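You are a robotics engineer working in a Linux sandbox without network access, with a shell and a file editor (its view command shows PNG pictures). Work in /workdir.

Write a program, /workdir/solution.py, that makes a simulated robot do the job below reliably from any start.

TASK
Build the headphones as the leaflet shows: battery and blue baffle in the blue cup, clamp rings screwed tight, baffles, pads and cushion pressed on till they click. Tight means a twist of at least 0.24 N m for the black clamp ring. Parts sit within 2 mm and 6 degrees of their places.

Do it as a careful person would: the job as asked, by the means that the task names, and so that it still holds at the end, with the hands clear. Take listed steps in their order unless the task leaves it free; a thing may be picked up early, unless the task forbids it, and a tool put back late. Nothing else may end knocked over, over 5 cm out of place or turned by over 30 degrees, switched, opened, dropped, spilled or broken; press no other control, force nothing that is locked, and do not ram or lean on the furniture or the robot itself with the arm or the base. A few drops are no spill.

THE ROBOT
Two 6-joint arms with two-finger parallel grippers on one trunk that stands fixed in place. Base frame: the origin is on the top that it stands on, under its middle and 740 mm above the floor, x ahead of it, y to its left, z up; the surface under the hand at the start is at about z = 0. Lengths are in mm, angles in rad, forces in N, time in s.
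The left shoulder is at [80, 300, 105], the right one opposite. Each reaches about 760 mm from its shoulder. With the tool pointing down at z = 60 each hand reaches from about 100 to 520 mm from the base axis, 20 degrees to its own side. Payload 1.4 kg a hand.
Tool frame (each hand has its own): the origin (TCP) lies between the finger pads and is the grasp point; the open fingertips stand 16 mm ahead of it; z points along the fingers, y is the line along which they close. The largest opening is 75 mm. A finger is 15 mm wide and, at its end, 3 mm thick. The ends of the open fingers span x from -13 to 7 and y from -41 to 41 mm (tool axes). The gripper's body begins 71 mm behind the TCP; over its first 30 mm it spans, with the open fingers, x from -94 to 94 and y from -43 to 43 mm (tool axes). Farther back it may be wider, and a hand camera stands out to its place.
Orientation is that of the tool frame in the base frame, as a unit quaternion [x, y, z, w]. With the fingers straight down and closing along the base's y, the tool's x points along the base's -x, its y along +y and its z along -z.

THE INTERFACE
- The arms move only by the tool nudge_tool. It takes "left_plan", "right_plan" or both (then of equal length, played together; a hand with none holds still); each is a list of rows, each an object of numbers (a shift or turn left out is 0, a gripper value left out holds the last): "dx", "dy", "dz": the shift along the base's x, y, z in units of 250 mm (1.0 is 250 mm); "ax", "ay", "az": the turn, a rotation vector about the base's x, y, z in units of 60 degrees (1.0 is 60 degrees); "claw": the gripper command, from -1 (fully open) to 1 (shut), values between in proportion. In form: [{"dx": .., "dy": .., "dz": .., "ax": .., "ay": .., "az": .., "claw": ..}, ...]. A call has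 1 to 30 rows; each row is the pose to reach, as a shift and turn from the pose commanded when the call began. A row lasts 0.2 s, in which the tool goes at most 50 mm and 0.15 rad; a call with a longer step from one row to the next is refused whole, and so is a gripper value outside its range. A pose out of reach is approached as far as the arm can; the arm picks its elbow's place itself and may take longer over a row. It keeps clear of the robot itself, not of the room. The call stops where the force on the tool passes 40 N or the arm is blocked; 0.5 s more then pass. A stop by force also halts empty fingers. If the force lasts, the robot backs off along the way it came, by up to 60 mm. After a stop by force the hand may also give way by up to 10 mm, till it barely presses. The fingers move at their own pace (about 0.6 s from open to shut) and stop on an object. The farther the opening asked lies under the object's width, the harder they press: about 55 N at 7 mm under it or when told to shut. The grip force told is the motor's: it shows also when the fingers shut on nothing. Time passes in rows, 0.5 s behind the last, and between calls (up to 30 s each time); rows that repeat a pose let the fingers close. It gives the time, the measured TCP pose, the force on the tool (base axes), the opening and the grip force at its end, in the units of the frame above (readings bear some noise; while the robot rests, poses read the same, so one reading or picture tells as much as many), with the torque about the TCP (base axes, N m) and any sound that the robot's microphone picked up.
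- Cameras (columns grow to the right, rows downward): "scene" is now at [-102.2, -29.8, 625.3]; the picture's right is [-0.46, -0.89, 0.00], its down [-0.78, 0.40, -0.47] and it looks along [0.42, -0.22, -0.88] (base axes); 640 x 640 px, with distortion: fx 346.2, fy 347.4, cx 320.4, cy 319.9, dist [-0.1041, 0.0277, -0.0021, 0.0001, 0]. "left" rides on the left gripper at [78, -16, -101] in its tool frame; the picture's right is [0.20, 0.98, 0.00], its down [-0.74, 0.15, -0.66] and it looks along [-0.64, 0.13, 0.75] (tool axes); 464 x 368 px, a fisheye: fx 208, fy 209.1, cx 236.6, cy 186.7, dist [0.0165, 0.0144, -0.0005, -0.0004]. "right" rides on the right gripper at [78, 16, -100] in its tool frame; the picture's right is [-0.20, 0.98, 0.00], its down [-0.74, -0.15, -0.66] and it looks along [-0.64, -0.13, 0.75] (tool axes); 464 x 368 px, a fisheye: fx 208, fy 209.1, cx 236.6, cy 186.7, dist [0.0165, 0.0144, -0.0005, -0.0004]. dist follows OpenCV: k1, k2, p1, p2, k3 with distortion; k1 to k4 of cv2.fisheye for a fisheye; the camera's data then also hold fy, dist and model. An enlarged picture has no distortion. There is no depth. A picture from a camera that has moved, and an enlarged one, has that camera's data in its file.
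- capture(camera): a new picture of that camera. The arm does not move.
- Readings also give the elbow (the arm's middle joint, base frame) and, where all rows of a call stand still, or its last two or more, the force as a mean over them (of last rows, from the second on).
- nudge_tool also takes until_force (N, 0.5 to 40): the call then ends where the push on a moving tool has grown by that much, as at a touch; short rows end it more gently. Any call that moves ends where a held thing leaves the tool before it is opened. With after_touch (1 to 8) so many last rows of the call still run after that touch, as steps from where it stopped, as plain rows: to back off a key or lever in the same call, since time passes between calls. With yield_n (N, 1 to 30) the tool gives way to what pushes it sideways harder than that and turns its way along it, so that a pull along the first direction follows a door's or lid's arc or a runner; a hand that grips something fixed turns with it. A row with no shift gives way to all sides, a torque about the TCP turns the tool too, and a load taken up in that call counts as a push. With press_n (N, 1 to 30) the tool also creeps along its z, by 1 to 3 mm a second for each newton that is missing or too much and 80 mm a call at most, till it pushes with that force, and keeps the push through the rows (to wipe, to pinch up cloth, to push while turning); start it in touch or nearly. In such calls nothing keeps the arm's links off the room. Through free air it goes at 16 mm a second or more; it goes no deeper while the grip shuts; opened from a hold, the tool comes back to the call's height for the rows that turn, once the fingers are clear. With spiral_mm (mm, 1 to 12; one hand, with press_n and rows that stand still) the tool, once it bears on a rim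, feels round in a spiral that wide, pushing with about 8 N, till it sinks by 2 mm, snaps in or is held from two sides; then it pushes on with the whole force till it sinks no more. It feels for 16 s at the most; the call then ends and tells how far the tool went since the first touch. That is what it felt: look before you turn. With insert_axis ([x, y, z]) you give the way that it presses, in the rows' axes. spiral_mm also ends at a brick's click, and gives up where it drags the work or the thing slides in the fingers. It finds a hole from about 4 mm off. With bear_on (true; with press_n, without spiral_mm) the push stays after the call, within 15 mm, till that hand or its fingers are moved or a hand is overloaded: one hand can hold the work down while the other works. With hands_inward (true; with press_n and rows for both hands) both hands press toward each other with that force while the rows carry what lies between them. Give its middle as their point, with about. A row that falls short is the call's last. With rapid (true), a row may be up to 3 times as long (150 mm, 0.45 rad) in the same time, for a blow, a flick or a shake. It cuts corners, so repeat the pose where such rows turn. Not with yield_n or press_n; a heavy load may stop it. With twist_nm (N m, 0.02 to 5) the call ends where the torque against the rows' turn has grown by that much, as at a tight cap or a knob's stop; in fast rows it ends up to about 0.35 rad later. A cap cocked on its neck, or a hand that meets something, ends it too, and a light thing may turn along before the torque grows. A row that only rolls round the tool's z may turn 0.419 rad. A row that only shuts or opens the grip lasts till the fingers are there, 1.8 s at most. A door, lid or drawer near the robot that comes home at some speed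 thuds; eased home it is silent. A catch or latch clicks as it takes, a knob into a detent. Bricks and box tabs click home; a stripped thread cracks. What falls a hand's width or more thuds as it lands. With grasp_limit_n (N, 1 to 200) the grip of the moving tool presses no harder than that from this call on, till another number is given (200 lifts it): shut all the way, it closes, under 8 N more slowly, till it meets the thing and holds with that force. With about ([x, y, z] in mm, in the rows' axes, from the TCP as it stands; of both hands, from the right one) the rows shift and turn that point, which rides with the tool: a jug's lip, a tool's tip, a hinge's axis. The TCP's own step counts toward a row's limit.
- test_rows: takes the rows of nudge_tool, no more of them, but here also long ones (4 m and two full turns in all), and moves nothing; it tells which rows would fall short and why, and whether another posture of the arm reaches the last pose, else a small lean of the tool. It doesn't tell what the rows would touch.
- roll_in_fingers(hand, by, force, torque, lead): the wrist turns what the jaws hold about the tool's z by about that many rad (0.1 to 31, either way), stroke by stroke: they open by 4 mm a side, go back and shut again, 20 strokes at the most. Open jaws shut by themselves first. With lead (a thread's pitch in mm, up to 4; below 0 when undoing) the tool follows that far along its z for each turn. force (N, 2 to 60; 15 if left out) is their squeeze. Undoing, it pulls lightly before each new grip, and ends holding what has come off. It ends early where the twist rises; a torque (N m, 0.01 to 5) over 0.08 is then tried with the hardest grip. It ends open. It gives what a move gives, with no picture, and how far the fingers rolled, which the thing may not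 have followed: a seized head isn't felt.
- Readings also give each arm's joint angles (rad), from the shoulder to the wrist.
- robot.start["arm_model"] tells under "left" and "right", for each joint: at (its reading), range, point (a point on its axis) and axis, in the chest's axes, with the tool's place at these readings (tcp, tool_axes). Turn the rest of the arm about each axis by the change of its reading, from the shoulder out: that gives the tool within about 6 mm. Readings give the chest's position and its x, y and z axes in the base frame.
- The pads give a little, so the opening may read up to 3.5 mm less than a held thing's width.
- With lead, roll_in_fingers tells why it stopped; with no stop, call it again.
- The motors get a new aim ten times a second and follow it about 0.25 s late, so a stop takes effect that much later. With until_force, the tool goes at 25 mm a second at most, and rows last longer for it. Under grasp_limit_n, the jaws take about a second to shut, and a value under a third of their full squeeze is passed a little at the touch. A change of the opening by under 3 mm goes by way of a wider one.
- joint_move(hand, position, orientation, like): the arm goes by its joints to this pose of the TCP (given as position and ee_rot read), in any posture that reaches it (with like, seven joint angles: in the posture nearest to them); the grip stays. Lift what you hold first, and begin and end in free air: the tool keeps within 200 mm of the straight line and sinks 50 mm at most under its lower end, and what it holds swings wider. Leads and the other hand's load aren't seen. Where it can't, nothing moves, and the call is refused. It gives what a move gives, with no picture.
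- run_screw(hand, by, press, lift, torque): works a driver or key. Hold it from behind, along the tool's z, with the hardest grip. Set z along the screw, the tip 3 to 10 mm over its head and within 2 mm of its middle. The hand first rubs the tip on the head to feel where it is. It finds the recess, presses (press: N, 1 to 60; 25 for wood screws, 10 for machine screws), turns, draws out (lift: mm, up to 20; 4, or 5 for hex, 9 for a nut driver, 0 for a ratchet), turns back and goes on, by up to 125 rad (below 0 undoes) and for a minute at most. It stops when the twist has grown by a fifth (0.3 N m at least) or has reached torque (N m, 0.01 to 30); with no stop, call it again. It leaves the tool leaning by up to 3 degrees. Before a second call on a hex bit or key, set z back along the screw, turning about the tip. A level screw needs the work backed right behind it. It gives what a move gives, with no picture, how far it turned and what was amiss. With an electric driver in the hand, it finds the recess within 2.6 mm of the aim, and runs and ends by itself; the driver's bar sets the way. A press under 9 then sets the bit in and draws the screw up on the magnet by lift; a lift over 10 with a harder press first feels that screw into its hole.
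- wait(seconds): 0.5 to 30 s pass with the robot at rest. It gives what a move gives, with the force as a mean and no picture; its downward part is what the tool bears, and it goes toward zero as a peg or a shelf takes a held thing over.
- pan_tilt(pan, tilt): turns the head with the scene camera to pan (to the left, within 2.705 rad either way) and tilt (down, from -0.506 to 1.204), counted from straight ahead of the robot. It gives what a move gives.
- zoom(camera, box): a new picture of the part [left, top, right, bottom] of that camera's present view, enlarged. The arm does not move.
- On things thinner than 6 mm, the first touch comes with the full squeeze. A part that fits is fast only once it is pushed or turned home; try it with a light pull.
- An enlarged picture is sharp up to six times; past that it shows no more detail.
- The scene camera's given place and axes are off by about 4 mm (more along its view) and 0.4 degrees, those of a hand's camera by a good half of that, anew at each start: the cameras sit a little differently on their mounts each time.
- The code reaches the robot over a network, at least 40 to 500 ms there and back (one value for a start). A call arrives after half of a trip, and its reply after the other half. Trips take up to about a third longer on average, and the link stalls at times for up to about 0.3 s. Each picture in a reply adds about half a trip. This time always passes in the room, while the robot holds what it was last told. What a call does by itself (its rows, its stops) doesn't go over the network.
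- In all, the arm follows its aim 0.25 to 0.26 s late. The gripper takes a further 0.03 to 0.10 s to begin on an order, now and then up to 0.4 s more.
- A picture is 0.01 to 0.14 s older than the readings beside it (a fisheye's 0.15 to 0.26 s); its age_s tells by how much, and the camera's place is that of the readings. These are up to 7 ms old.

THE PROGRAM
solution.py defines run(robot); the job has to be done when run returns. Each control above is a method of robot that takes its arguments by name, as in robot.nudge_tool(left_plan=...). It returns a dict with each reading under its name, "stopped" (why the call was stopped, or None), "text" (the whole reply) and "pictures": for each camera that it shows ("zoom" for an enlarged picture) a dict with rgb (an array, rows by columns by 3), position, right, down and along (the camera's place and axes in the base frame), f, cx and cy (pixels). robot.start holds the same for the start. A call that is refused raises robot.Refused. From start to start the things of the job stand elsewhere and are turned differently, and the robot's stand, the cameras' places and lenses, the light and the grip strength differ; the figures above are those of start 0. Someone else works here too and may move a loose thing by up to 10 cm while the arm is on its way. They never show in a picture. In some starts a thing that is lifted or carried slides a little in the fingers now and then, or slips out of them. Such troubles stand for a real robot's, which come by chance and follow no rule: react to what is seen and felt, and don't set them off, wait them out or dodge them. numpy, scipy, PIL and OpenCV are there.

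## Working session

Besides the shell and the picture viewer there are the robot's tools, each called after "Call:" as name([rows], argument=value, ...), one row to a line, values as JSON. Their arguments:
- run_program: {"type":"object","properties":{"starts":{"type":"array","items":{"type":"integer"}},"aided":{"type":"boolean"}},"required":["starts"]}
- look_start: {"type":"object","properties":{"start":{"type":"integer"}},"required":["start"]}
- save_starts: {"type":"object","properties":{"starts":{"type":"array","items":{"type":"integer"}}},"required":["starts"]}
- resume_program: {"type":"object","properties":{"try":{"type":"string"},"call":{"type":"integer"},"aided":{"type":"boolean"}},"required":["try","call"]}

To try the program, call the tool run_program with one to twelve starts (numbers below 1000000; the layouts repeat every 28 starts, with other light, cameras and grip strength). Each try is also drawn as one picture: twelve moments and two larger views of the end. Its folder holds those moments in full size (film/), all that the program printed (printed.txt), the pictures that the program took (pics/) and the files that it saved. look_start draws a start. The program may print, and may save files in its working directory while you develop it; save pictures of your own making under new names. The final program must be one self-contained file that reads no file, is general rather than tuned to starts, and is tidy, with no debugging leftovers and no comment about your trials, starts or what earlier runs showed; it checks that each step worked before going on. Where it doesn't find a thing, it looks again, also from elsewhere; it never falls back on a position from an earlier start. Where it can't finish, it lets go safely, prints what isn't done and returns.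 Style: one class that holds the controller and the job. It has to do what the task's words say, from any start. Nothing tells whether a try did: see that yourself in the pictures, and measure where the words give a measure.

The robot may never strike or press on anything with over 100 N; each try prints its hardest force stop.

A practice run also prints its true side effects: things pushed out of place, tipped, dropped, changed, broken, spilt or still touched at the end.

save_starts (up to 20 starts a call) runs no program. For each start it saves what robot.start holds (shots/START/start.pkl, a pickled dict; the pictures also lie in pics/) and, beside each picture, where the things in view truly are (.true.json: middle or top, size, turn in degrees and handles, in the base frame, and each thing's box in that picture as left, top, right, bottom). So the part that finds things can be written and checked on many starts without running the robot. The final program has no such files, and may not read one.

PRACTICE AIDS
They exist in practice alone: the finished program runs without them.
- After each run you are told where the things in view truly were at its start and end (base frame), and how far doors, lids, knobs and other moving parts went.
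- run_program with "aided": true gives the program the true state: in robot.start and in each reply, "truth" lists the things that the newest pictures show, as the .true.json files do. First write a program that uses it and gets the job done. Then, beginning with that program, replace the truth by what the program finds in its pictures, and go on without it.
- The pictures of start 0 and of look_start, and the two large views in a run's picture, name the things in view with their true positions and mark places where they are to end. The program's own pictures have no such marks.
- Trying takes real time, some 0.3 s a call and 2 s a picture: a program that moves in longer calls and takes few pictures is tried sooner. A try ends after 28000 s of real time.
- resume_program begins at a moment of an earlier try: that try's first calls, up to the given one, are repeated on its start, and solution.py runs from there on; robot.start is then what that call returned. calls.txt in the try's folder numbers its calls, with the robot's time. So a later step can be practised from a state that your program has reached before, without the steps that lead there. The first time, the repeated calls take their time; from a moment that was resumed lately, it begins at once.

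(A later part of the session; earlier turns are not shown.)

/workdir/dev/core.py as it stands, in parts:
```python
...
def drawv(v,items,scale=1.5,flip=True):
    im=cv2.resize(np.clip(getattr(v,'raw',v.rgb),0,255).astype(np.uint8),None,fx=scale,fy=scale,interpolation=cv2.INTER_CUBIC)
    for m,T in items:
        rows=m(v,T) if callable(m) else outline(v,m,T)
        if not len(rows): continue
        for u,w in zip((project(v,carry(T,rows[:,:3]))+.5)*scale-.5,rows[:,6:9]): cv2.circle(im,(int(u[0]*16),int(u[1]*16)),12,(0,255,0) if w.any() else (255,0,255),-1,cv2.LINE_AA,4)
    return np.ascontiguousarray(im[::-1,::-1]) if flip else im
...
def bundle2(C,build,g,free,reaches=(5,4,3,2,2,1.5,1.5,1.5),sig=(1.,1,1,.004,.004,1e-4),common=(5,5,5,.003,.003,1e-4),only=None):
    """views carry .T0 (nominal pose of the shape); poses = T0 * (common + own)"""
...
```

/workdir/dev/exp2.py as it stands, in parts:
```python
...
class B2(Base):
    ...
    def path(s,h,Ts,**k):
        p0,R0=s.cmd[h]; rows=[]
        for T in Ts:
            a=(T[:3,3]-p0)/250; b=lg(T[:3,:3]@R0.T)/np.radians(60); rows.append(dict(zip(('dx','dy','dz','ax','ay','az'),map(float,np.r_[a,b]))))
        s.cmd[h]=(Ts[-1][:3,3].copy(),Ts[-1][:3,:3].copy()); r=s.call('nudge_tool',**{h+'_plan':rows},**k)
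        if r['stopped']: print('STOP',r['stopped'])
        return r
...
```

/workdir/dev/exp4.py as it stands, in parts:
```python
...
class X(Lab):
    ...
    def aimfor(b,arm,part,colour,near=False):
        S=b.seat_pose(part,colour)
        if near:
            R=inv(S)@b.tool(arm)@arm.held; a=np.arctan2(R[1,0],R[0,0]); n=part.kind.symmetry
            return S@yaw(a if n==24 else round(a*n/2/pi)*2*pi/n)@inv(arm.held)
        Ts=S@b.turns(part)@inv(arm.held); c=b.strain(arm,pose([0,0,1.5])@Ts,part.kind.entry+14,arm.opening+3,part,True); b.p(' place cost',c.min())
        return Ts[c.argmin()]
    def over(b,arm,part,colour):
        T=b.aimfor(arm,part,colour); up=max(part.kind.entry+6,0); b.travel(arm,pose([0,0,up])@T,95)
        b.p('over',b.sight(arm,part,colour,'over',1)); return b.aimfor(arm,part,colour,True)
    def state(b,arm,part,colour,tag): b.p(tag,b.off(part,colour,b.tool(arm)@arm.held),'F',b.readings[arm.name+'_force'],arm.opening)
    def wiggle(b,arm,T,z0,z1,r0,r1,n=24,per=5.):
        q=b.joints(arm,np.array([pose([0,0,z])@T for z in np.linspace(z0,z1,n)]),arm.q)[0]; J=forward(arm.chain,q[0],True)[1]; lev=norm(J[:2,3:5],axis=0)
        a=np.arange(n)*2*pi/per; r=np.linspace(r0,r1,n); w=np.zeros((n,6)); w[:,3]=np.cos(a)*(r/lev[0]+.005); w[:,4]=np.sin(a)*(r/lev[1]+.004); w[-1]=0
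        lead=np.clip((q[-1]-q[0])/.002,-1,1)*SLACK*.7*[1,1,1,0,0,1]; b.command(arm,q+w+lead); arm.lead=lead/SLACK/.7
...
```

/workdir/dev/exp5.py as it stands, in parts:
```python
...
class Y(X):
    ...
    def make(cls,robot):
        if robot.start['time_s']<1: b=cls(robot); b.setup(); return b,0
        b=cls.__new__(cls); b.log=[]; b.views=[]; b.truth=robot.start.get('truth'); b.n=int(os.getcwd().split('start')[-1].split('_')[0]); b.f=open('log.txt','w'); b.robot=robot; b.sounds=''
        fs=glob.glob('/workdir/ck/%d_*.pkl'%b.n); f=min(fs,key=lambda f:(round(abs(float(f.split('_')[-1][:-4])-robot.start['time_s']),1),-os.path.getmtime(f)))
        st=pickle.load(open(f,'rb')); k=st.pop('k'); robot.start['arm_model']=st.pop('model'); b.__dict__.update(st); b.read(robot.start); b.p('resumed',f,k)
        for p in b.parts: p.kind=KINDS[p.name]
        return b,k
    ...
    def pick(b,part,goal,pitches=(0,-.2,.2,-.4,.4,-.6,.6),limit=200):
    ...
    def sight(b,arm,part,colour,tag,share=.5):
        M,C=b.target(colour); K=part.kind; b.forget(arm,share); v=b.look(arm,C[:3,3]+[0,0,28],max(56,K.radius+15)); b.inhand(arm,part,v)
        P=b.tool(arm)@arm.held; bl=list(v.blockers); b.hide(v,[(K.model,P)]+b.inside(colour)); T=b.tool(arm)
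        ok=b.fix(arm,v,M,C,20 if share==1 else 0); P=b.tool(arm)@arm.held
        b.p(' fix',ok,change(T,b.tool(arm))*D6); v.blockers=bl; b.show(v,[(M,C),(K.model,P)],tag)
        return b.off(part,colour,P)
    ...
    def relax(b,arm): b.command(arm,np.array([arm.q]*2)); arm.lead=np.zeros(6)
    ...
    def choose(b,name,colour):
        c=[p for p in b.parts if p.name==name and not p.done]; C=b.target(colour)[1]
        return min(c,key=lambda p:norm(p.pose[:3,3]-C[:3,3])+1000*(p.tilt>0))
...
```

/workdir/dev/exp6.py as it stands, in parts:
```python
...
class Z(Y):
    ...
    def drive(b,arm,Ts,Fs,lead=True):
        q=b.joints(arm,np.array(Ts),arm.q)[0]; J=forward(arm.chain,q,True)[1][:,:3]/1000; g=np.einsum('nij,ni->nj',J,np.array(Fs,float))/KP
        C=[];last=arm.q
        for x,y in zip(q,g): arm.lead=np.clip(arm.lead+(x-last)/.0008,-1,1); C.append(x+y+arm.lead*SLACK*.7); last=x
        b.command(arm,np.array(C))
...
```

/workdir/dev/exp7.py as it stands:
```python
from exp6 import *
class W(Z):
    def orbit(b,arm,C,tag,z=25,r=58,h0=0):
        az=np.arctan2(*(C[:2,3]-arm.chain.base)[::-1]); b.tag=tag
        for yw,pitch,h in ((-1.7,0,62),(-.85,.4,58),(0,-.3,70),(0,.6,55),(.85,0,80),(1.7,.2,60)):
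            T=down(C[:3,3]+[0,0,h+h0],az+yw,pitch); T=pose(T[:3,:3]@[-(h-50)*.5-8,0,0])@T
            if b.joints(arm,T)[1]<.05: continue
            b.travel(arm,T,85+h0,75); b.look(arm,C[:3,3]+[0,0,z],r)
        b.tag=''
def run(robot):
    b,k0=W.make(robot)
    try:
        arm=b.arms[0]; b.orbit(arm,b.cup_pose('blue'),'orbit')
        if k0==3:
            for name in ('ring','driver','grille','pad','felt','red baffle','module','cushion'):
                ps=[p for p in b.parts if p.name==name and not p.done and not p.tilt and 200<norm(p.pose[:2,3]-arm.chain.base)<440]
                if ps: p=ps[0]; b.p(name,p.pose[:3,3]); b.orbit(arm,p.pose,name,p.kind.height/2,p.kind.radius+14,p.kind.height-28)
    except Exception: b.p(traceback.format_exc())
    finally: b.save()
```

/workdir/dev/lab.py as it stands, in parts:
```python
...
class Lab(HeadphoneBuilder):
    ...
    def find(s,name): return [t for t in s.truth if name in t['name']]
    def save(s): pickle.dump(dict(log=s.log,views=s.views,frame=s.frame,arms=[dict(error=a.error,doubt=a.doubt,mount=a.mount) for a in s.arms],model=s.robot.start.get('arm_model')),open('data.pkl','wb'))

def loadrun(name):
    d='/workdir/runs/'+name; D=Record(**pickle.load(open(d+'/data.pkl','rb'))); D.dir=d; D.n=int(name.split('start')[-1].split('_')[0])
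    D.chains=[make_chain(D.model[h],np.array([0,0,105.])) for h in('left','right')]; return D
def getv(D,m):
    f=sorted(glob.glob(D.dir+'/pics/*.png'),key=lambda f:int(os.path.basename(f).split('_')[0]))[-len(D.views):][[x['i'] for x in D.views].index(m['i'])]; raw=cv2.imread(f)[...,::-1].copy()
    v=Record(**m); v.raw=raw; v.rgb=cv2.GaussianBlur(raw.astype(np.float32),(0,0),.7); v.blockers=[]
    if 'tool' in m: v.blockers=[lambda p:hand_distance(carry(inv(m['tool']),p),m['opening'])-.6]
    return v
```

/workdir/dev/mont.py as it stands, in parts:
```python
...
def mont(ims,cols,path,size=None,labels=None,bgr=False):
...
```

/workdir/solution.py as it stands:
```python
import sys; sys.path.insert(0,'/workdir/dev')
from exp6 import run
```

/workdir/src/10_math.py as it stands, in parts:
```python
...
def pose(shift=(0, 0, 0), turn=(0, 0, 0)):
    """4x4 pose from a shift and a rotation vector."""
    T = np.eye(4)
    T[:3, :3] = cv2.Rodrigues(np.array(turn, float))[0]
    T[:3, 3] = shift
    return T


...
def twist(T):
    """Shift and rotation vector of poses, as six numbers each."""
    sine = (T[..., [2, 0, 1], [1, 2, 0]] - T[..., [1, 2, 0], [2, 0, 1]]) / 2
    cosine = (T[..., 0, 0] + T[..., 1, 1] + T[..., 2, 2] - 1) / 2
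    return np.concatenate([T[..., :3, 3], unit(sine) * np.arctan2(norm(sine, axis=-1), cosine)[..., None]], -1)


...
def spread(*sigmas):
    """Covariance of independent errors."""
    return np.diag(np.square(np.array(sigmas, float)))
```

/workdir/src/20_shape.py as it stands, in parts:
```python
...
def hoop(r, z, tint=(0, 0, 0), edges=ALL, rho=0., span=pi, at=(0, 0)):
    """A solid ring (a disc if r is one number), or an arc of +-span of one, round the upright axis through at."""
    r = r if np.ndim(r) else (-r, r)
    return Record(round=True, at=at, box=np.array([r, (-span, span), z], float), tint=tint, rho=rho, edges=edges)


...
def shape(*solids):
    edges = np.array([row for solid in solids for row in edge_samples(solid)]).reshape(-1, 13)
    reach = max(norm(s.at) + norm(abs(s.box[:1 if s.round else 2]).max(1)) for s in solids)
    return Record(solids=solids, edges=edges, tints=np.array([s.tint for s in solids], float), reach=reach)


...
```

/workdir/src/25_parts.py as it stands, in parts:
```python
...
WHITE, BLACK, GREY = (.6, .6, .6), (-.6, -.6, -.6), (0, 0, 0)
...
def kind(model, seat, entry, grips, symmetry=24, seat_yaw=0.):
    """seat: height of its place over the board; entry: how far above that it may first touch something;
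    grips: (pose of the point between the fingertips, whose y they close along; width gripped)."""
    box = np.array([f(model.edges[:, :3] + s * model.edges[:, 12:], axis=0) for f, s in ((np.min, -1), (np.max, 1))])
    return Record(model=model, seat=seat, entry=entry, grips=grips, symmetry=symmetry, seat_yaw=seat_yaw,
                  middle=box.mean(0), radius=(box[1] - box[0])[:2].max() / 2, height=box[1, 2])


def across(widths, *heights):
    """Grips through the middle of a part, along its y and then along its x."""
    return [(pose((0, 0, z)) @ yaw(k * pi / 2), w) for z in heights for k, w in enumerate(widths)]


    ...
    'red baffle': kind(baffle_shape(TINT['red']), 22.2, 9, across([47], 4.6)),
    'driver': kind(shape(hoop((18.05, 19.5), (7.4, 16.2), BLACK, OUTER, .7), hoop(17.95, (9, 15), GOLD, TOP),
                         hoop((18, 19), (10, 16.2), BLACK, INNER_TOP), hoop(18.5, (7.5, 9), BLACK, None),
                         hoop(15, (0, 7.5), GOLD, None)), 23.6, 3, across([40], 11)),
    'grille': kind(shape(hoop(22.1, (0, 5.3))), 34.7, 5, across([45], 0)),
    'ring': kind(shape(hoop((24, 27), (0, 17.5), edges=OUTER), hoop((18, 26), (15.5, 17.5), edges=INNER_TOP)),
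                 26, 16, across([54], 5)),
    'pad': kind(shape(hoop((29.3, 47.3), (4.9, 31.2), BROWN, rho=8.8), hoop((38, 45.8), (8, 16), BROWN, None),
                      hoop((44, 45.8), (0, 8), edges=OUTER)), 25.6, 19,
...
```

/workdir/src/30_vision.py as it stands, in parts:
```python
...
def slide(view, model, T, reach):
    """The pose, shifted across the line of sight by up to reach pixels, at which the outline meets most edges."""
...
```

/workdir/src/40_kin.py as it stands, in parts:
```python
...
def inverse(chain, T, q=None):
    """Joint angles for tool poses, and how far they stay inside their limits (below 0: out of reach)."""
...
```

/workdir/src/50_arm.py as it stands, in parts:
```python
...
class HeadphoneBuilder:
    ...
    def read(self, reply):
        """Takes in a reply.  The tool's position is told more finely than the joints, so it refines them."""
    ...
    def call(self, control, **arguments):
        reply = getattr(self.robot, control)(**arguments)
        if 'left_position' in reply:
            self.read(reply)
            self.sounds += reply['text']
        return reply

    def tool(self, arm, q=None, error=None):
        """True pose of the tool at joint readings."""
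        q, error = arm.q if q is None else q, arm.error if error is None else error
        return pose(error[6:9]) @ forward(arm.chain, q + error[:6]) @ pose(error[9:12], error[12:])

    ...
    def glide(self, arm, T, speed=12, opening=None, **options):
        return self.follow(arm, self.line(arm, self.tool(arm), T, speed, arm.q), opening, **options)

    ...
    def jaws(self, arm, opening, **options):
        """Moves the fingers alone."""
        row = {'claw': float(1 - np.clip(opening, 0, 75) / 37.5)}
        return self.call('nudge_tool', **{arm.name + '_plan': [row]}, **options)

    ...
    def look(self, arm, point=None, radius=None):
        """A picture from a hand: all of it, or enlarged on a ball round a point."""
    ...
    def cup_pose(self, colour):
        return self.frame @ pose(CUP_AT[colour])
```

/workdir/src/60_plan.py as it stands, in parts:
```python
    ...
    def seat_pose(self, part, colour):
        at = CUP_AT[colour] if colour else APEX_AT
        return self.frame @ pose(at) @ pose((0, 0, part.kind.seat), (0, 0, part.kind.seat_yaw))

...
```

Call:
resume_program(try="010_start20", call=83, aided=true)

```text
start 20: the program ran to its end; ended at 297 s after 131 calls; force stops 0; side effects: hp driver0 is still touched; picture: runs/016_start20/film.png
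truly, at the start (base frame, mm): pouch battery middle [228.0, 115.0, 17.0], turned -86.0 degrees; radio module middle [111.0, -11.0, 5.0], turned 155.0 degrees; felt disc middle [232.0, 191.0, 16.0], turned -90.0 degrees; gold driver middle [144.0, 96.0, 8.0], turned 135.0 degrees; steel grille middle [308.0, 253.0, 19.0], turned -90.0 degrees; felt disc middle [360.0, -450.0, 11.0], turned 141.0 degrees; steel grille middle [308.0, -323.0, 19.0], turned -90.0 degrees; blue baffle middle [318.0, 153.0, 18.0], turned -90.0 degrees; black clamp ring middle [248.0, 342.0, 20.0], turned -85.0 degrees; brown ear pad middle [434.0, 155.0, 27.0], turned -90.0 degrees; red baffle middle [318.0, -223.0, 18.0], turned -90.0 degrees; black clamp ring middle [388.0, -367.0, 20.0], turned -115.0 degrees; brown ear pad middle [425.0, -239.0, 27.0], turned 0.0 degrees; headband cushion middle [472.0, -372.0, 28.0], turned 118.0 degrees; headphone frame middle [358.0, -35.0, 28.0], turned -90.0 degrees; grey work board middle [350.0, -35.0, 16.0], turned -90.0 degrees
truly, at the end (base frame, mm): radio module middle [111.0, -11.0, 5.0], turned 155.0 degrees; felt disc middle [286.0, 34.0, 28.0], turned -90.0 degrees; gold driver middle [286.0, 34.0, 43.0], turned 168.0 degrees; steel grille middle [308.0, 253.0, 19.0], turned -90.0 degrees; felt disc middle [360.0, -450.0, 11.0], turned 141.0 degrees; gold driver middle [159.0, -394.0, 8.0], turned -68.0 degrees; steel grille middle [308.0, -323.0, 19.0], turned -90.0 degrees; blue baffle middle [286.0, 33.0, 40.0], turned -105.0 degrees; brown ear pad middle [434.0, 155.0, 27.0], turned -90.0 degrees; red baffle middle [318.0, -223.0, 18.0], turned -90.0 degrees; black clamp ring middle [388.0, -367.0, 20.0], turned -115.0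 degrees; brown ear pad middle [425.0, -239.0, 27.0], turned 0.0 degrees; headband cushion middle [472.0, -372.0, 28.0], turned 118.0 degrees; headphone frame middle [357.0, -32.0, 28.0], turned -89.0 degrees; grey work board middle [350.0, -35.0, 16.0], turned -90.0 degrees; headphone leaflet middle [630.0, -26.0, 133.0], turned -90.0 degrees
```

```bash
cd /workdir && head -7 runs/016*/log.txt | cut -c1-120;  grep "RES\|Error" runs/016*/log.txt | sed 's/\.0,/,/g; s/  */ /g' | cut -c1-150
```

```text
[0 105] resumed /workdir/ck/20_105.8.pkl 3
[2 108] see driver left 0.43 0.73 pitch 0.00 [-0.07  0.11  4.71 -0.18  0.08 -0.  ]
[5 113]  at [ 0.66 -0.53  0.43  0.1   0.25  0.06]  grip 38.2 57.1
[7 114]  held 0.81 [ 0.57  0.69 -1.08  0.01 -0.34  0.  ]
[7 114]  place cost 0.024129517502412958
[9 118]  held 0.54 [ 0.1  -0.07 -1.04 -0.47 -1.29  0.  ]
[9 118]  fix True [-0.96 -1.2   0.86 -0.04 -0.11  0.08]
[14 122] RES plain [-0.07 -0.26] [-1.3 1.06 1.63] [-1.36 1.4 1.74 0.34 0.34] [3.7, -6.2, 3.4] [([287, 31, 43.0], 0)]
[19 127] RES plain [0.02 0. ] [-1.57 0.77 1.44] [-1.37 1.2 1.76 0.03 0.14] [1.6, -2.3, 2.3] [([287, 31, 43.0], 0)]
[24 132] RES plain [ 0.76 -0.51] [ 1.17 -1.48 4.16] [ 1.22 -1.51 4.55 -0.22 -0.1 ] [1.1, -2.6, 6.3] [([290, 28, 46.0], 1)]
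[29 137] RES plain [-0.33 -0.65] [-0.6 0.62 1.04] [-1.15 1.05 1.69 0.13 0.25] [2.7, -4, 6.4] [([288, 31, 43.0], 0)]
[34 141] RES plain [-0.74 -0.58] [-1.43 0.78 1.15] [-1.63 1.39 1.68 0.12 0.16] [1.9, -1.9, 5.3] [([287, 31, 43.0], 0)]
[39 146] RES plain [ 0. -0.] [-1.23 0.93 1.43] [-1.42 1.22 1.75 0.3 0.29] [2.4, -4.5, 3.1] [([287, 31, 43.0], 0)]
[44 151] RES plain [ 0.03 -0.01] [ 0.43 -1.18 3.72] [ 0.12 -0.46 4.36 -0.38 -0.29] [2, -3.2, 4.3] [([289, 30, 46.0], 1)]
[49 156] RES plain [ 0.07 -0.16] [ 0.69 -1.21 3.86] [ 0.74 -0.77 4.41 -0.17 -0.14] [1.1, 0.1, 5.8] [([289, 29, 46.0], 1)]
[54 160] RES plain [ 0.53 -0.13] [ 1.55 -1.4 3.93] [ 1.31 -1.33 4.38 -0.58 -0.35] [-0.2, -0.8, 5.7] [([290, 29, 46.0], 2)]
[59 165] RES plain [-0.21 0.37] [-0.66 1.49 1.82] [-1.48 1.24 1.83 0.09 0.27] [2.5, -2.7, 5.4] [([287, 31, 43.0], 1)]
[63 174] RES wig [1.47 0.3 ] [-1.02 1.84 1.02] [-1.3 1.46 1.74 0.2 0.46] [-3.5, 2.6, 2.4] [([287, 32, 43.0], 0)]
[67 182] RES wig [0.97 1.15] [-0.72 2.41 1.17] [-1.49 1.67 1.7 0.25 0.41] [2.5, -4.3, 4.3] [([287, 32, 43.0], 0)]
[71 190] RES wig [-0.03 -1.5 ] [-2.19 0.94 1.37] [-1.98 1.06 1.72 0.39 0.33] [-1.2, 0.9, 3.5] [([287, 31, 43.0], 0)]
[75 198] RES wig [-0.27 -1.48] [-2.09 0.25 1.25] [-1.97 0.9 1.7 0.32 0.41] [-0.1, 0.5, 2.8] [([287, 31, 43.0], 0)]
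[79 206] RES wig [-0.59 -1.38] [-2.13 0.1 1.05] [-1.77 0.9 1.68 0.28 0.38] [2.2, -2.9, 3.6] [([287, 31, 43.0], 0)]
[83 215] RES wig [-1.35 0.66] [-2.45 0.46 1.21] [-1.65 1.59 1.68 0.07 0.06] [1.8, -1.2, 3.5] [([287, 32, 43.0], 0)]
[87 223] RES wig [1.15 0.96] [-0.93 1.05 1.03] [-1.45 1.6 1.67 0.21 0.33] [-0.2, 0.4, 5.0] [([287, 32, 43.0], 0)]
[91 231] RES wig [1.25 0.83] [-0.9 1.91 1.28] [-1.66 1.6 1.72 0.17 0.42] [0.6, -0.3, 3.3] [([287, 32, 43.0], 0)]
[96 239] RES hook [ 0.13 -1.49] [-1.89 2.6 1.38] [-1.86 1.46 1.88 0.76 0.64] [-0.1, -0.2, 3.6] [([286, 33, 43.0], 1)]
[101 248] RES hook [-0.24 -1.48] [-1.79 1.81 1. ] [-1.88 1.42 1.81 0.53 0.71] [-0.7, 0.9, 3.1] [([286, 33, 43.0], 0)]
[106 256] RES hook [ 0.16 -1.49] [-1.59 1.34 1.18] [-1.84 1.47 1.76 0.62 0.5 ] [0.2, 0, 4.2] [([286, 33, 43.0], 0)]
[111 264] RES hook [-1.37 0.61] [-1.89 1.53 0.74] [-1.7 1.61 1.77 0.3 0.11] [-3.2, 3.1, 2.5] [([286, 33, 43.0], 0)]
[116 272] RES hook [0.88 1.22] [-1.38 2.43 1.04] [-1.74 1.58 1.75 0.37 0.64] [-0.4, 0.4, 3.7] [([286, 34, 43.0], 0)]
[121 280] RES hook [ 0.5 -1.42] [-1.01 1.25 0.53] [-1.75 1.3 1.77 0.58 0.61] [-1.9, 3.2, 3.0] [([286, 33, 43.0], 0)]
[126 288] RES hook [-1.29 -0.77] [-1.94 0.79 0.82] [-1.79 1.57 1.71 0.34 0.3 ] [-5.3, 5.7, 1.6] [([286, 34, 43.0], 0)]
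[131 296] RES hook [-0.85 1.24] [-1.37 1.05 1. ] [-1.82 1.52 1.73 0.08 0.23] [-1, 0.8, 3.2] [([286, 34, 43.0], 0)]
```

```bash
cd /workdir
sed -i 's/hoop((18.05, 19.5), (7.4, 16.2), BLACK, OUTER, .7)/hoop((18.05, 19.35), (6, 16.2), BLACK, OUTER, .65)/; s/hoop(18.5, (7.5, 9), BLACK, None)/hoop(18.5, (6.2, 9), BLACK, None)/; s/hoop(15, (0, 7.5), GOLD, None)/hoop(15, (0, 6.2), GOLD, None)/' src/25_parts.py
cat > dev/exp8.py <<'E'
from exp7 import *
class U(W):
    def tr(b,n): return [(t['centre'],t['tilt'],t['yaw'],{k:v for k,v in t.items() if k not in('centre','tilt','yaw','name','size','box','handles')}) for t in b.find(n) if norm(np.array(t['centre'][:2])-b.frame[:2,3])<140]
    def lower(b,arm,part,colour,z1=-2,r=4):
        e=part.kind.entry; T=b.over(arm,part,colour); b.glide(arm,pose([0,0,e+3])@T,4); b.p('pre',b.sight(arm,part,colour,'pre')); T=b.aimfor(arm,part,colour,True)
        b.wiggle(arm,T,e+1,z1,.5,r,30); b.state(arm,part,colour,'POST'); b.p('SEEN',b.sight(arm,part,colour,'post')); return T
def run(robot):
    b,k0=U.make(robot)
    try:
        arm=b.arms[0]; b.orbit(arm,b.cup_pose('blue'),'orbit')
        part=b.choose('ring','blue'); arm,o=b.pick(part,b.seat_pose(part,'blue'),(0,)); T=b.lower(arm,part,'blue',1); b.p(b.tr('ring')); b.ck(6)
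        for k in range(6):
            r=b.call('roll_in_fingers',hand=arm.name,by=5,force=15,torque=.3,lead=2); b.p(r['text'].split('right_elbow')[1][-500:],r[arm.name+'_torque'],b.tool(arm)[:3,3]); b.look(arm,b.cup_pose('blue')[:3,3]+[0,0,28],56); b.p(b.tr('ring'))
            if 'tight' in r['text'] or 'twist' in r['text']: break
    except Exception: b.p(traceback.format_exc())
    finally: b.save()
E
sed -i 's/exp6/exp8/' solution.py
```

```text
(no output)
```

Call:
resume_program(try="010_start20", call=124, aided=true)

```text
start 20: the program ran to its end; ended at 475 s after 37 calls; force stops 0; side effects: none; picture: runs/017_start20/film.png
truly, at the start (base frame, mm): pouch battery middle [228.0, 115.0, 17.0], turned -86.0 degrees; radio module middle [111.0, -11.0, 5.0], turned 155.0 degrees; felt disc middle [232.0, 191.0, 16.0], turned -90.0 degrees; gold driver middle [144.0, 96.0, 8.0], turned 135.0 degrees; steel grille middle [308.0, 253.0, 19.0], turned -90.0 degrees; felt disc middle [360.0, -450.0, 11.0], turned 141.0 degrees; steel grille middle [308.0, -323.0, 19.0], turned -90.0 degrees; blue baffle middle [318.0, 153.0, 18.0], turned -90.0 degrees; black clamp ring middle [248.0, 342.0, 20.0], turned -85.0 degrees; brown ear pad middle [434.0, 155.0, 27.0], turned -90.0 degrees; red baffle middle [318.0, -223.0, 18.0], turned -90.0 degrees; black clamp ring middle [388.0, -367.0, 20.0], turned -115.0 degrees; brown ear pad middle [425.0, -239.0, 27.0], turned 0.0 degrees; headband cushion middle [472.0, -372.0, 28.0], turned 118.0 degrees; headphone frame middle [358.0, -35.0, 28.0], turned -90.0 degrees; grey work board middle [350.0, -35.0, 16.0], turned -90.0 degrees
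truly, at the end (base frame, mm): radio module middle [111.0, -11.0, 5.0], turned 155.0 degrees; gold driver middle [287.0, 28.0, 47.0], turned 64.0 degrees; steel grille middle [288.0, 29.0, 54.0], turned -161.0 degrees; felt disc middle [360.0, -450.0, 11.0], turned 141.0 degrees; gold driver middle [159.0, -394.0, 8.0], turned -68.0 degrees; steel grille middle [308.0, -323.0, 19.0], turned -90.0 degrees; blue baffle middle [287.0, 27.0, 44.0], turned -178.0 degrees; black clamp ring middle [287.0, 29.0, 54.0], turned 128.0 degrees; brown ear pad middle [434.0, 155.0, 27.0], turned -90.0 degrees; red baffle middle [318.0, -223.0, 18.0], turned -90.0 degrees; black clamp ring middle [388.0, -367.0, 20.0], turned -115.0 degrees; brown ear pad middle [425.0, -239.0, 27.0], turned 0.0 degrees; headband cushion middle [472.0, -372.0, 28.0], turned 118.0 degrees; headphone frame middle [326.0, -61.0, 39.0], turned -112.0 degrees; grey work board middle [350.0, -35.0, 16.0], turned -90.0 degrees; headphone leaflet middle [630.0, -26.0, 133.0], turned -90.0 degrees
```

```bash
cd /workdir && grep -v "^chest\|^head\|joints allow" runs/017*/log.txt | cut -c1-400
```

```text
[0 158] resumed /workdir/ck/20_159.1.pkl 5
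[12 184] see ring left 0.21 0.79 pitch 0.00 [ 4.72  4.02 -5.68  0.61  0.47  0.  ]
[17 191]  at [ 0.96 -0.76 -1.49  0.02  0.03  0.05]  grip 52.5 56.9
[19 192]  held 0.67 [ 0.27  0.06  1.78 -0.15 -0.44 -0.  ]
[19 192]  place cost 0.2858267431152089
[21 197]  held 0.72 [-0.17 -0.24  0.2  -0.18  0.34 -0.  ]
[21 197]  fix True [ 0.8   0.13  0.59  0.02 -0.07 -0.  ]
[21 197] over [-0.49 -0.19 22.07 -0.16  0.25  0.  ]
[23 198]  held 0.72 [-0.07 -0.09  0.06  0.01  0.21 -0.  ]
[23 198]  fix True [ 0.09  0.24  0.12  0.01 -0.01 -0.01]
[23 198] pre [-1.11  0.07 16.69  0.31 -0.01  0.  ]
[24 205] POST [-0.13  0.2   2.16  0.27 -0.04  0.  ] F [2.2, -1.5, 3.2] 52.5
[25 205]  held 0.71 [-0.09 -0.14  0.28  0.16  0.06 -0.  ]
[25 205]  fix True [-0.23 -0.41  0.28 -0.   -0.03  0.02]
[25 205] SEEN [-0.59 -0.36  2.25  0.26 -0.04  0.  ]
[25 205] [([284.0, 32.0, 53.0], 0, -90.0, {'foot_top_z': [45.0, 61.0]})]
[25 205] CK 6
[26 210]   ! roll_in_fingers it has come off its thread and is still held {'heard': 'pop', 'fingers rolled': 0.681, 'strokes': 1}
[26 210] : [87.5, -320.2, 370.5]
heard: pop
fingers rolled: 0.681
strokes: 1
stopped: it has come off its thread and is still held [0.04, -0.03, -0.06] [287.9   30.16  60.05]
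[27 210] [([287.0, 32.0, 52.0], 0, -130.0, {'foot_top_z': [44.0, 59.0]})]
[28 263]   ! roll_in_fingers the arm has no room for the strokes {'fingers rolled': 1.152, 'strokes': 4}
[28 263] : [87.5, -320.2, 370.5]
fingers rolled: 1.152
strokes: 4
stopped: the arm has no room for the strokes [0.02, 0.08, 0.11] [288.82  27.98  59.73]
[29 263] [([287.0, 29.0, 50.0], 0, 160.0, {'foot_top_z': [42.0, 58.0]})]
[30 311]   ! roll_in_fingers the arm has no room for the strokes {'fingers rolled': 0.052, 'strokes': 3}
[30 311] : [87.5, -320.2, 370.5]
fingers rolled: 0.052
strokes: 3
stopped: the arm has no room for the strokes [-0.01, 0.07, 0.03] [288.44  27.97  65.82]
[31 311] [([286.0, 29.0, 51.0], 0, 152.0, {'foot_top_z': [43.0, 58.0]})]
[32 364]   ! roll_in_fingers the arm has no room for the strokes {'fingers rolled': 0.052, 'strokes': 3}
[32 364] : [87.5, -320.2, 370.5]
fingers rolled: 0.052
strokes: 3
stopped: the arm has no room for the strokes [0.03, 0.1, -0.02] [287.93  27.99  62.99]
[33 364] [([287.0, 29.0, 50.0], 0, 153.0, {'foot_top_z': [43.0, 58.0]})]
[34 415]   ! roll_in_fingers the grip shut on nothing {'fingers rolled': 0.017, 'strokes': 1}
[34 415] : [87.5, -320.2, 370.5]
fingers rolled: 0.017
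strokes: 1
stopped: the grip shut on nothing [-0.13, 0.04, -0.01] [289.53  25.3   68.47]
[35 415] [([288.0, 28.0, 57.0], 6, 128.0, {'foot_top_z': [46.0, 69.0]})]
[36 475]   ! roll_in_fingers None {'fingers rolled': 0.052, 'strokes': 3}
[36 475] : [87.5, -320.2, 370.5]
fingers rolled: 0.052
strokes: 3 [0.06, 0.03, 0.03] [290.04  25.61  72.23]
[37 475] [([287.0, 29.0, 54.0], 8, 128.0, {'foot_top_z': [42.0, 66.0]})]
```

```bash
cd /workdir; python3 - <<'E'
import sys; sys.path.insert(0,'/workdir/dev')
from lab import *
D=loadrun('017_start20')
ims=[cv2.imread(glob.glob(D.dir+'/v%03d*'%k)[0])[...,::-1] for k in (12,19)]+[getv(D,D.views[k]).raw[::-1,::-1] for k in (-7,-6,-5,-4,-3,-1)]
mont(ims,4,'/tmp/a.png',size=400)
for e in D.log[24:31]: print(e['c'],e['r'].get('left_joint angles'),e['r'].get('left_grip_width'),[(t['name'][:8],t['centre'],t['yaw'],t['tilt']) for t in e['r'].get('truth',[]) if any(k in t['name'] for k in('frame','blue b')) and e['c']=='zoom'])
E
```

```text
zoom None None [('blue baf', [287.0, 31.0, 40.0], -105.0, 0), ('headphon', [358.0, -34.0, 28.0], -89.0, 0)]
roll_in_fingers [0.953, 0.482, 0.0, 1.48, 1.175, 1.599, -0.532] 52.7 []
zoom None None [('blue baf', [287.0, 32.0, 42.0], -102.0, 0), ('headphon', [358.0, -34.0, 28.0], -90.0, 0)]
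roll_in_fingers [1.014, 0.318, 0.0, 1.716, 1.114, 1.6, -1.747] 53.1 []
zoom None None [('blue baf', [287.0, 29.0, 40.0], -146.0, 0), ('headphon', [358.0, -35.0, 28.0], -89.0, 0)]
roll_in_fingers [1.007, 0.267, 0.0, 1.759, 1.122, 1.609, -2.053] 53.1 []
zoom None None [('blue baf', [286.0, 29.0, 41.0], -155.0, 0), ('headphon', [357.0, -35.0, 28.0], -89.0, 0)]
```

View /tmp/a.png

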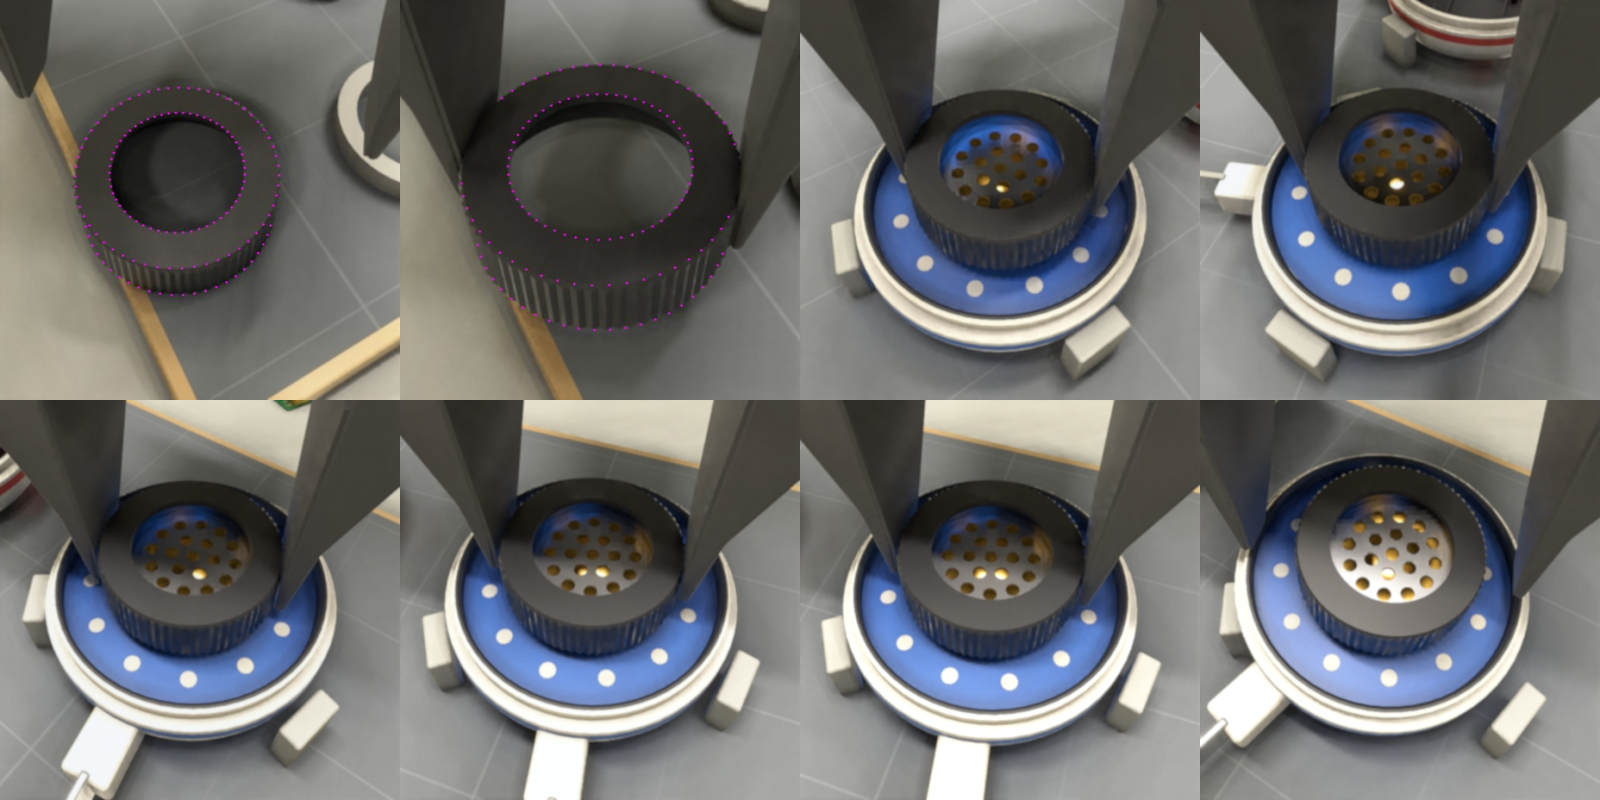

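```bash
cd /workdir; cat > /tmp/h.py <<'E'
import sys; sys.path.insert(0,'/workdir/dev')
from lab import *
D=loadrun('017_start20'); C=D.frame@pose(CUP_AT['blue']); BL=TINT['blue']
base=[hoop((40.3,41.9),(21,31),BLACK,OUTER_TOP),hoop((41.9,43),(25,30.95),WHITE,None),hoop((42,46.13),(20,25.63),WHITE,OUTER_TOP),hoop((21,40),(22,25.4),BL,OUTER_TOP),hoop((20.4,23.5),(23,32.3),BL,None)]
def start(Vs,m):
    for v in Vs:
        v.T0=C; f=fit(v,m,slide(v,m,C,20),spread(2,2,2,.004,.004,1e-4),mean=C); v.x=twist(inv(C)@f.pose); v.T=f.pose
A=[getv(D,m) for m in D.views if m['tag']=='orbit']
g=dict(x=0,y=0,r=22.1,top=40.3,bot=35,rb=22.4)
gr=lambda g:shape(*base,hoop(g['r'],(38,g['top']),GREY,TOP,at=(g['x'],g['y'])),hoop(g['rb'],(g['bot'],37.9),GREY,(1,0,-1),at=(g['x'],g['y'])))
start(A,gr(g)); g=bundle2(A,gr,g,list(g)); im=[drawv(A[1],[(gr(g),A[1].T)],1)]
v=getv(D,D.views[-7]); h=dict(x=-2.8,y=1,ro=26,ri=17.3,rb=27,top=48,bot=33)
rg=lambda g:shape(*base,hoop((g['ri'],g['ro']),(46,g['top']),GREY,TOP,at=(g['x'],g['y'])),hoop((24,g['rb']),(g['bot'],40),GREY,(1,0,-1),at=(g['x'],g['y'])),hoop((24,25.5),(40,46),GREY,None,at=(g['x'],g['y'])))
start([v],rg(h)); h=bundle2([v],rg,h,['x','y','ro','ri','rb']); im+=[drawv(v,[(rg(h),v.T)],1)]
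w=getv(D,D.views[6]); im+=[cv2.resize(np.clip(w.raw[::-1,::-1][40:440,40:440].astype(float)**.8*5.5,0,255).astype(np.uint8),(640,640))]
mont(im,3,'/tmp/a.png',size=600)
E
python3 /tmp/h.py
```

```text
x=-0.81(0.09), y=0.02(0.09), r=22.06(0.07), top=40.18(0.12), bot=32.93(0.25), rb=22.18(0.19) med 0.245 common [ 0.73 -0.58  0.59 -0.07 -0.1   0.  ] sd [0.77 1.58 1.   0.05 0.08 0.  ]
x=-2.83(0.19), y=0.97(0.18), ro=25.69(0.18), ri=16.82(0.13), rb=26.50(0.19) med 0.317 common [ 0.24  0.36 -0.31 -0.02  0.   -0.  ] sd [0. 0. 0. 0. 0. 0.]
```

View /tmp/a.png

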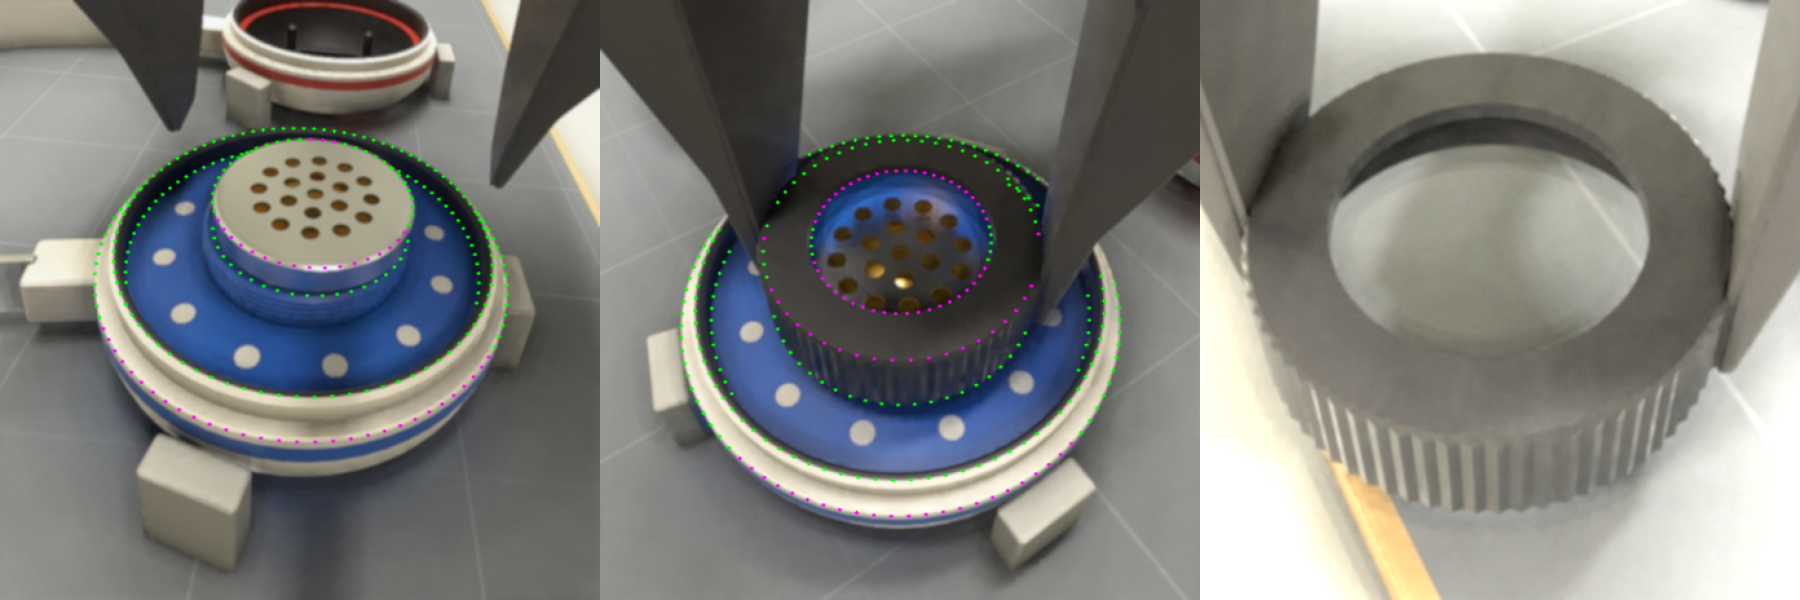

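```bash
cd /workdir && python3 - <<'E'
s=open('src/25_parts.py').read()
a=s.index("    'ring': kind("); b=s.index("    'pad': kind(")
s=s[:a]+"""    'ring': kind(shape(hoop((24, 26.5), (0, 13.5), BLACK, (1, 0, -1)), hoop((17, 25.8), (13, 15), BLACK, TOP)),
                 27.2, 13, across([54], 4.5)),
"""+s[b:]
s=s.replace("(0, 5.3))), 34.7","(0, 5.3))), 34.9")
open('src/25_parts.py','w').write(s)
E
cat > dev/exp9.py <<'E'
from exp8 import *
class S(U):
    def tq(b,arm):
        r=b.readings; qc=inverse(arm.chain,arm.aim,arm.q)[0]; return 'z %.1f'%b.tool(arm)[2,3],'tq',r[arm.name+'_torque'],'F',r[arm.name+'_force'],'lag',((qc-arm.q)*1e3).round(0)
    def tt(b): return [(t['centre'],t['yaw']) for n in('clamp','blue baffle','frame') for t in b.find(n) if norm(np.array(t['centre'][:2])-b.frame[:2,3])<140]
def run(robot):
    b,k0=S.make(robot)
    try:
        arm=b.arms[0]; C=b.cup_pose('blue'); Ci=inv(C)
        part=b.choose('ring','blue'); arm,o=b.pick(part,b.seat_pose(part,'blue'),(0,)); T=b.lower(arm,part,'blue',0); b.p(b.tt()); b.ck(6)
        for stroke in range(5):
            T0=b.tool(arm); P=T0@arm.held; T0=pose(np.r_[C[:2,3]-P[:2,3],0])@T0; a=0
            while arm.q[5]>-1.5:
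                Ts=[C@yaw(-(a+k*.1))@Ci@T0 for k in range(1,5)]; a+=.4; dz=b.tool(arm)[2,3]-T0[2,3]
                b.drive(arm,[pose([0,0,dz])@T for T in Ts],[[0,0,-3]]*4); b.look(arm,C[:3,3]+[0,0,28],56) if a%.8<.1 or a%.8>.7 else 0
                b.p(stroke,'%.1f'%a,*b.tq(arm),b.tt() if b.log[-1]['c']=='zoom' else '')
                if abs(inverse(arm.chain,arm.aim,arm.q)[0][5]-arm.q[5])>.045: raise Exception('tight')
            b.relax(arm); b.jaws(arm,66); T1=b.tool(arm); T1=pose(np.r_[C[:2,3]-T1[:2,3],0])@T1; back=1.6-arm.q[5]
            b.drive(arm,[C@yaw(x)@Ci@T1 for x in np.linspace(0,back,25)],[[0,0,0]]*25); b.jaws(arm,0,grasp_limit_n=20); b.p('regrip',arm.opening,arm.q[5])
    except Exception: b.p(traceback.format_exc()[-200:])
    finally: b.save()
E
sed -i 's/exp8/exp9/' solution.py
```

```text
(no output)
```

Call:
resume_program(try="010_start20", call=124, aided=true)

```text
start 20: the program ran to its end; ended at 318 s after 104 calls; force stops 0; side effects: none; picture: runs/018_start20/film.png
truly, at the start (base frame, mm): pouch battery middle [228.0, 115.0, 17.0], turned -86.0 degrees; radio module middle [111.0, -11.0, 5.0], turned 155.0 degrees; felt disc middle [232.0, 191.0, 16.0], turned -90.0 degrees; gold driver middle [144.0, 96.0, 8.0], turned 135.0 degrees; steel grille middle [308.0, 253.0, 19.0], turned -90.0 degrees; felt disc middle [360.0, -450.0, 11.0], turned 141.0 degrees; steel grille middle [308.0, -323.0, 19.0], turned -90.0 degrees; blue baffle middle [318.0, 153.0, 18.0], turned -90.0 degrees; black clamp ring middle [248.0, 342.0, 20.0], turned -85.0 degrees; brown ear pad middle [434.0, 155.0, 27.0], turned -90.0 degrees; red baffle middle [318.0, -223.0, 18.0], turned -90.0 degrees; black clamp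 ring middle [388.0, -367.0, 20.0], turned -115.0 degrees; brown ear pad middle [425.0, -239.0, 27.0], turned 0.0 degrees; headband cushion middle [472.0, -372.0, 28.0], turned 118.0 degrees; headphone frame middle [358.0, -35.0, 28.0], turned -90.0 degrees; grey work board middle [350.0, -35.0, 16.0], turned -90.0 degrees
truly, at the end (base frame, mm): radio module middle [111.0, -11.0, 5.0], turned 155.0 degrees; gold driver middle [286.0, 33.0, 43.0], turned 36.0 degrees; steel grille middle [286.0, 34.0, 49.0], turned 170.0 degrees; felt disc middle [360.0, -450.0, 11.0], turned 141.0 degrees; gold driver middle [159.0, -394.0, 8.0], turned -68.0 degrees; steel grille middle [308.0, -323.0, 19.0], turned -90.0 degrees; blue baffle middle [286.0, 33.0, 40.0], turned 156.0 degrees; black clamp ring middle [286.0, 33.0, 49.0], turned -55.0 degrees; brown ear pad middle [434.0, 155.0, 27.0], turned -90.0 degrees; red baffle middle [318.0, -223.0, 18.0], turned -90.0 degrees; black clamp ring middle [388.0, -367.0, 20.0], turned -115.0 degrees; brown ear pad middle [425.0, -239.0, 27.0], turned 0.0 degrees; headband cushion middle [472.0, -372.0, 28.0], turned 118.0 degrees; headphone frame middle [356.0, -33.0, 28.0], turned -90.0 degrees; grey work board middle [350.0, -35.0, 16.0], turned -90.0 degrees; headphone leaflet middle [630.0, -26.0, 133.0], turned -90.0 degrees
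```

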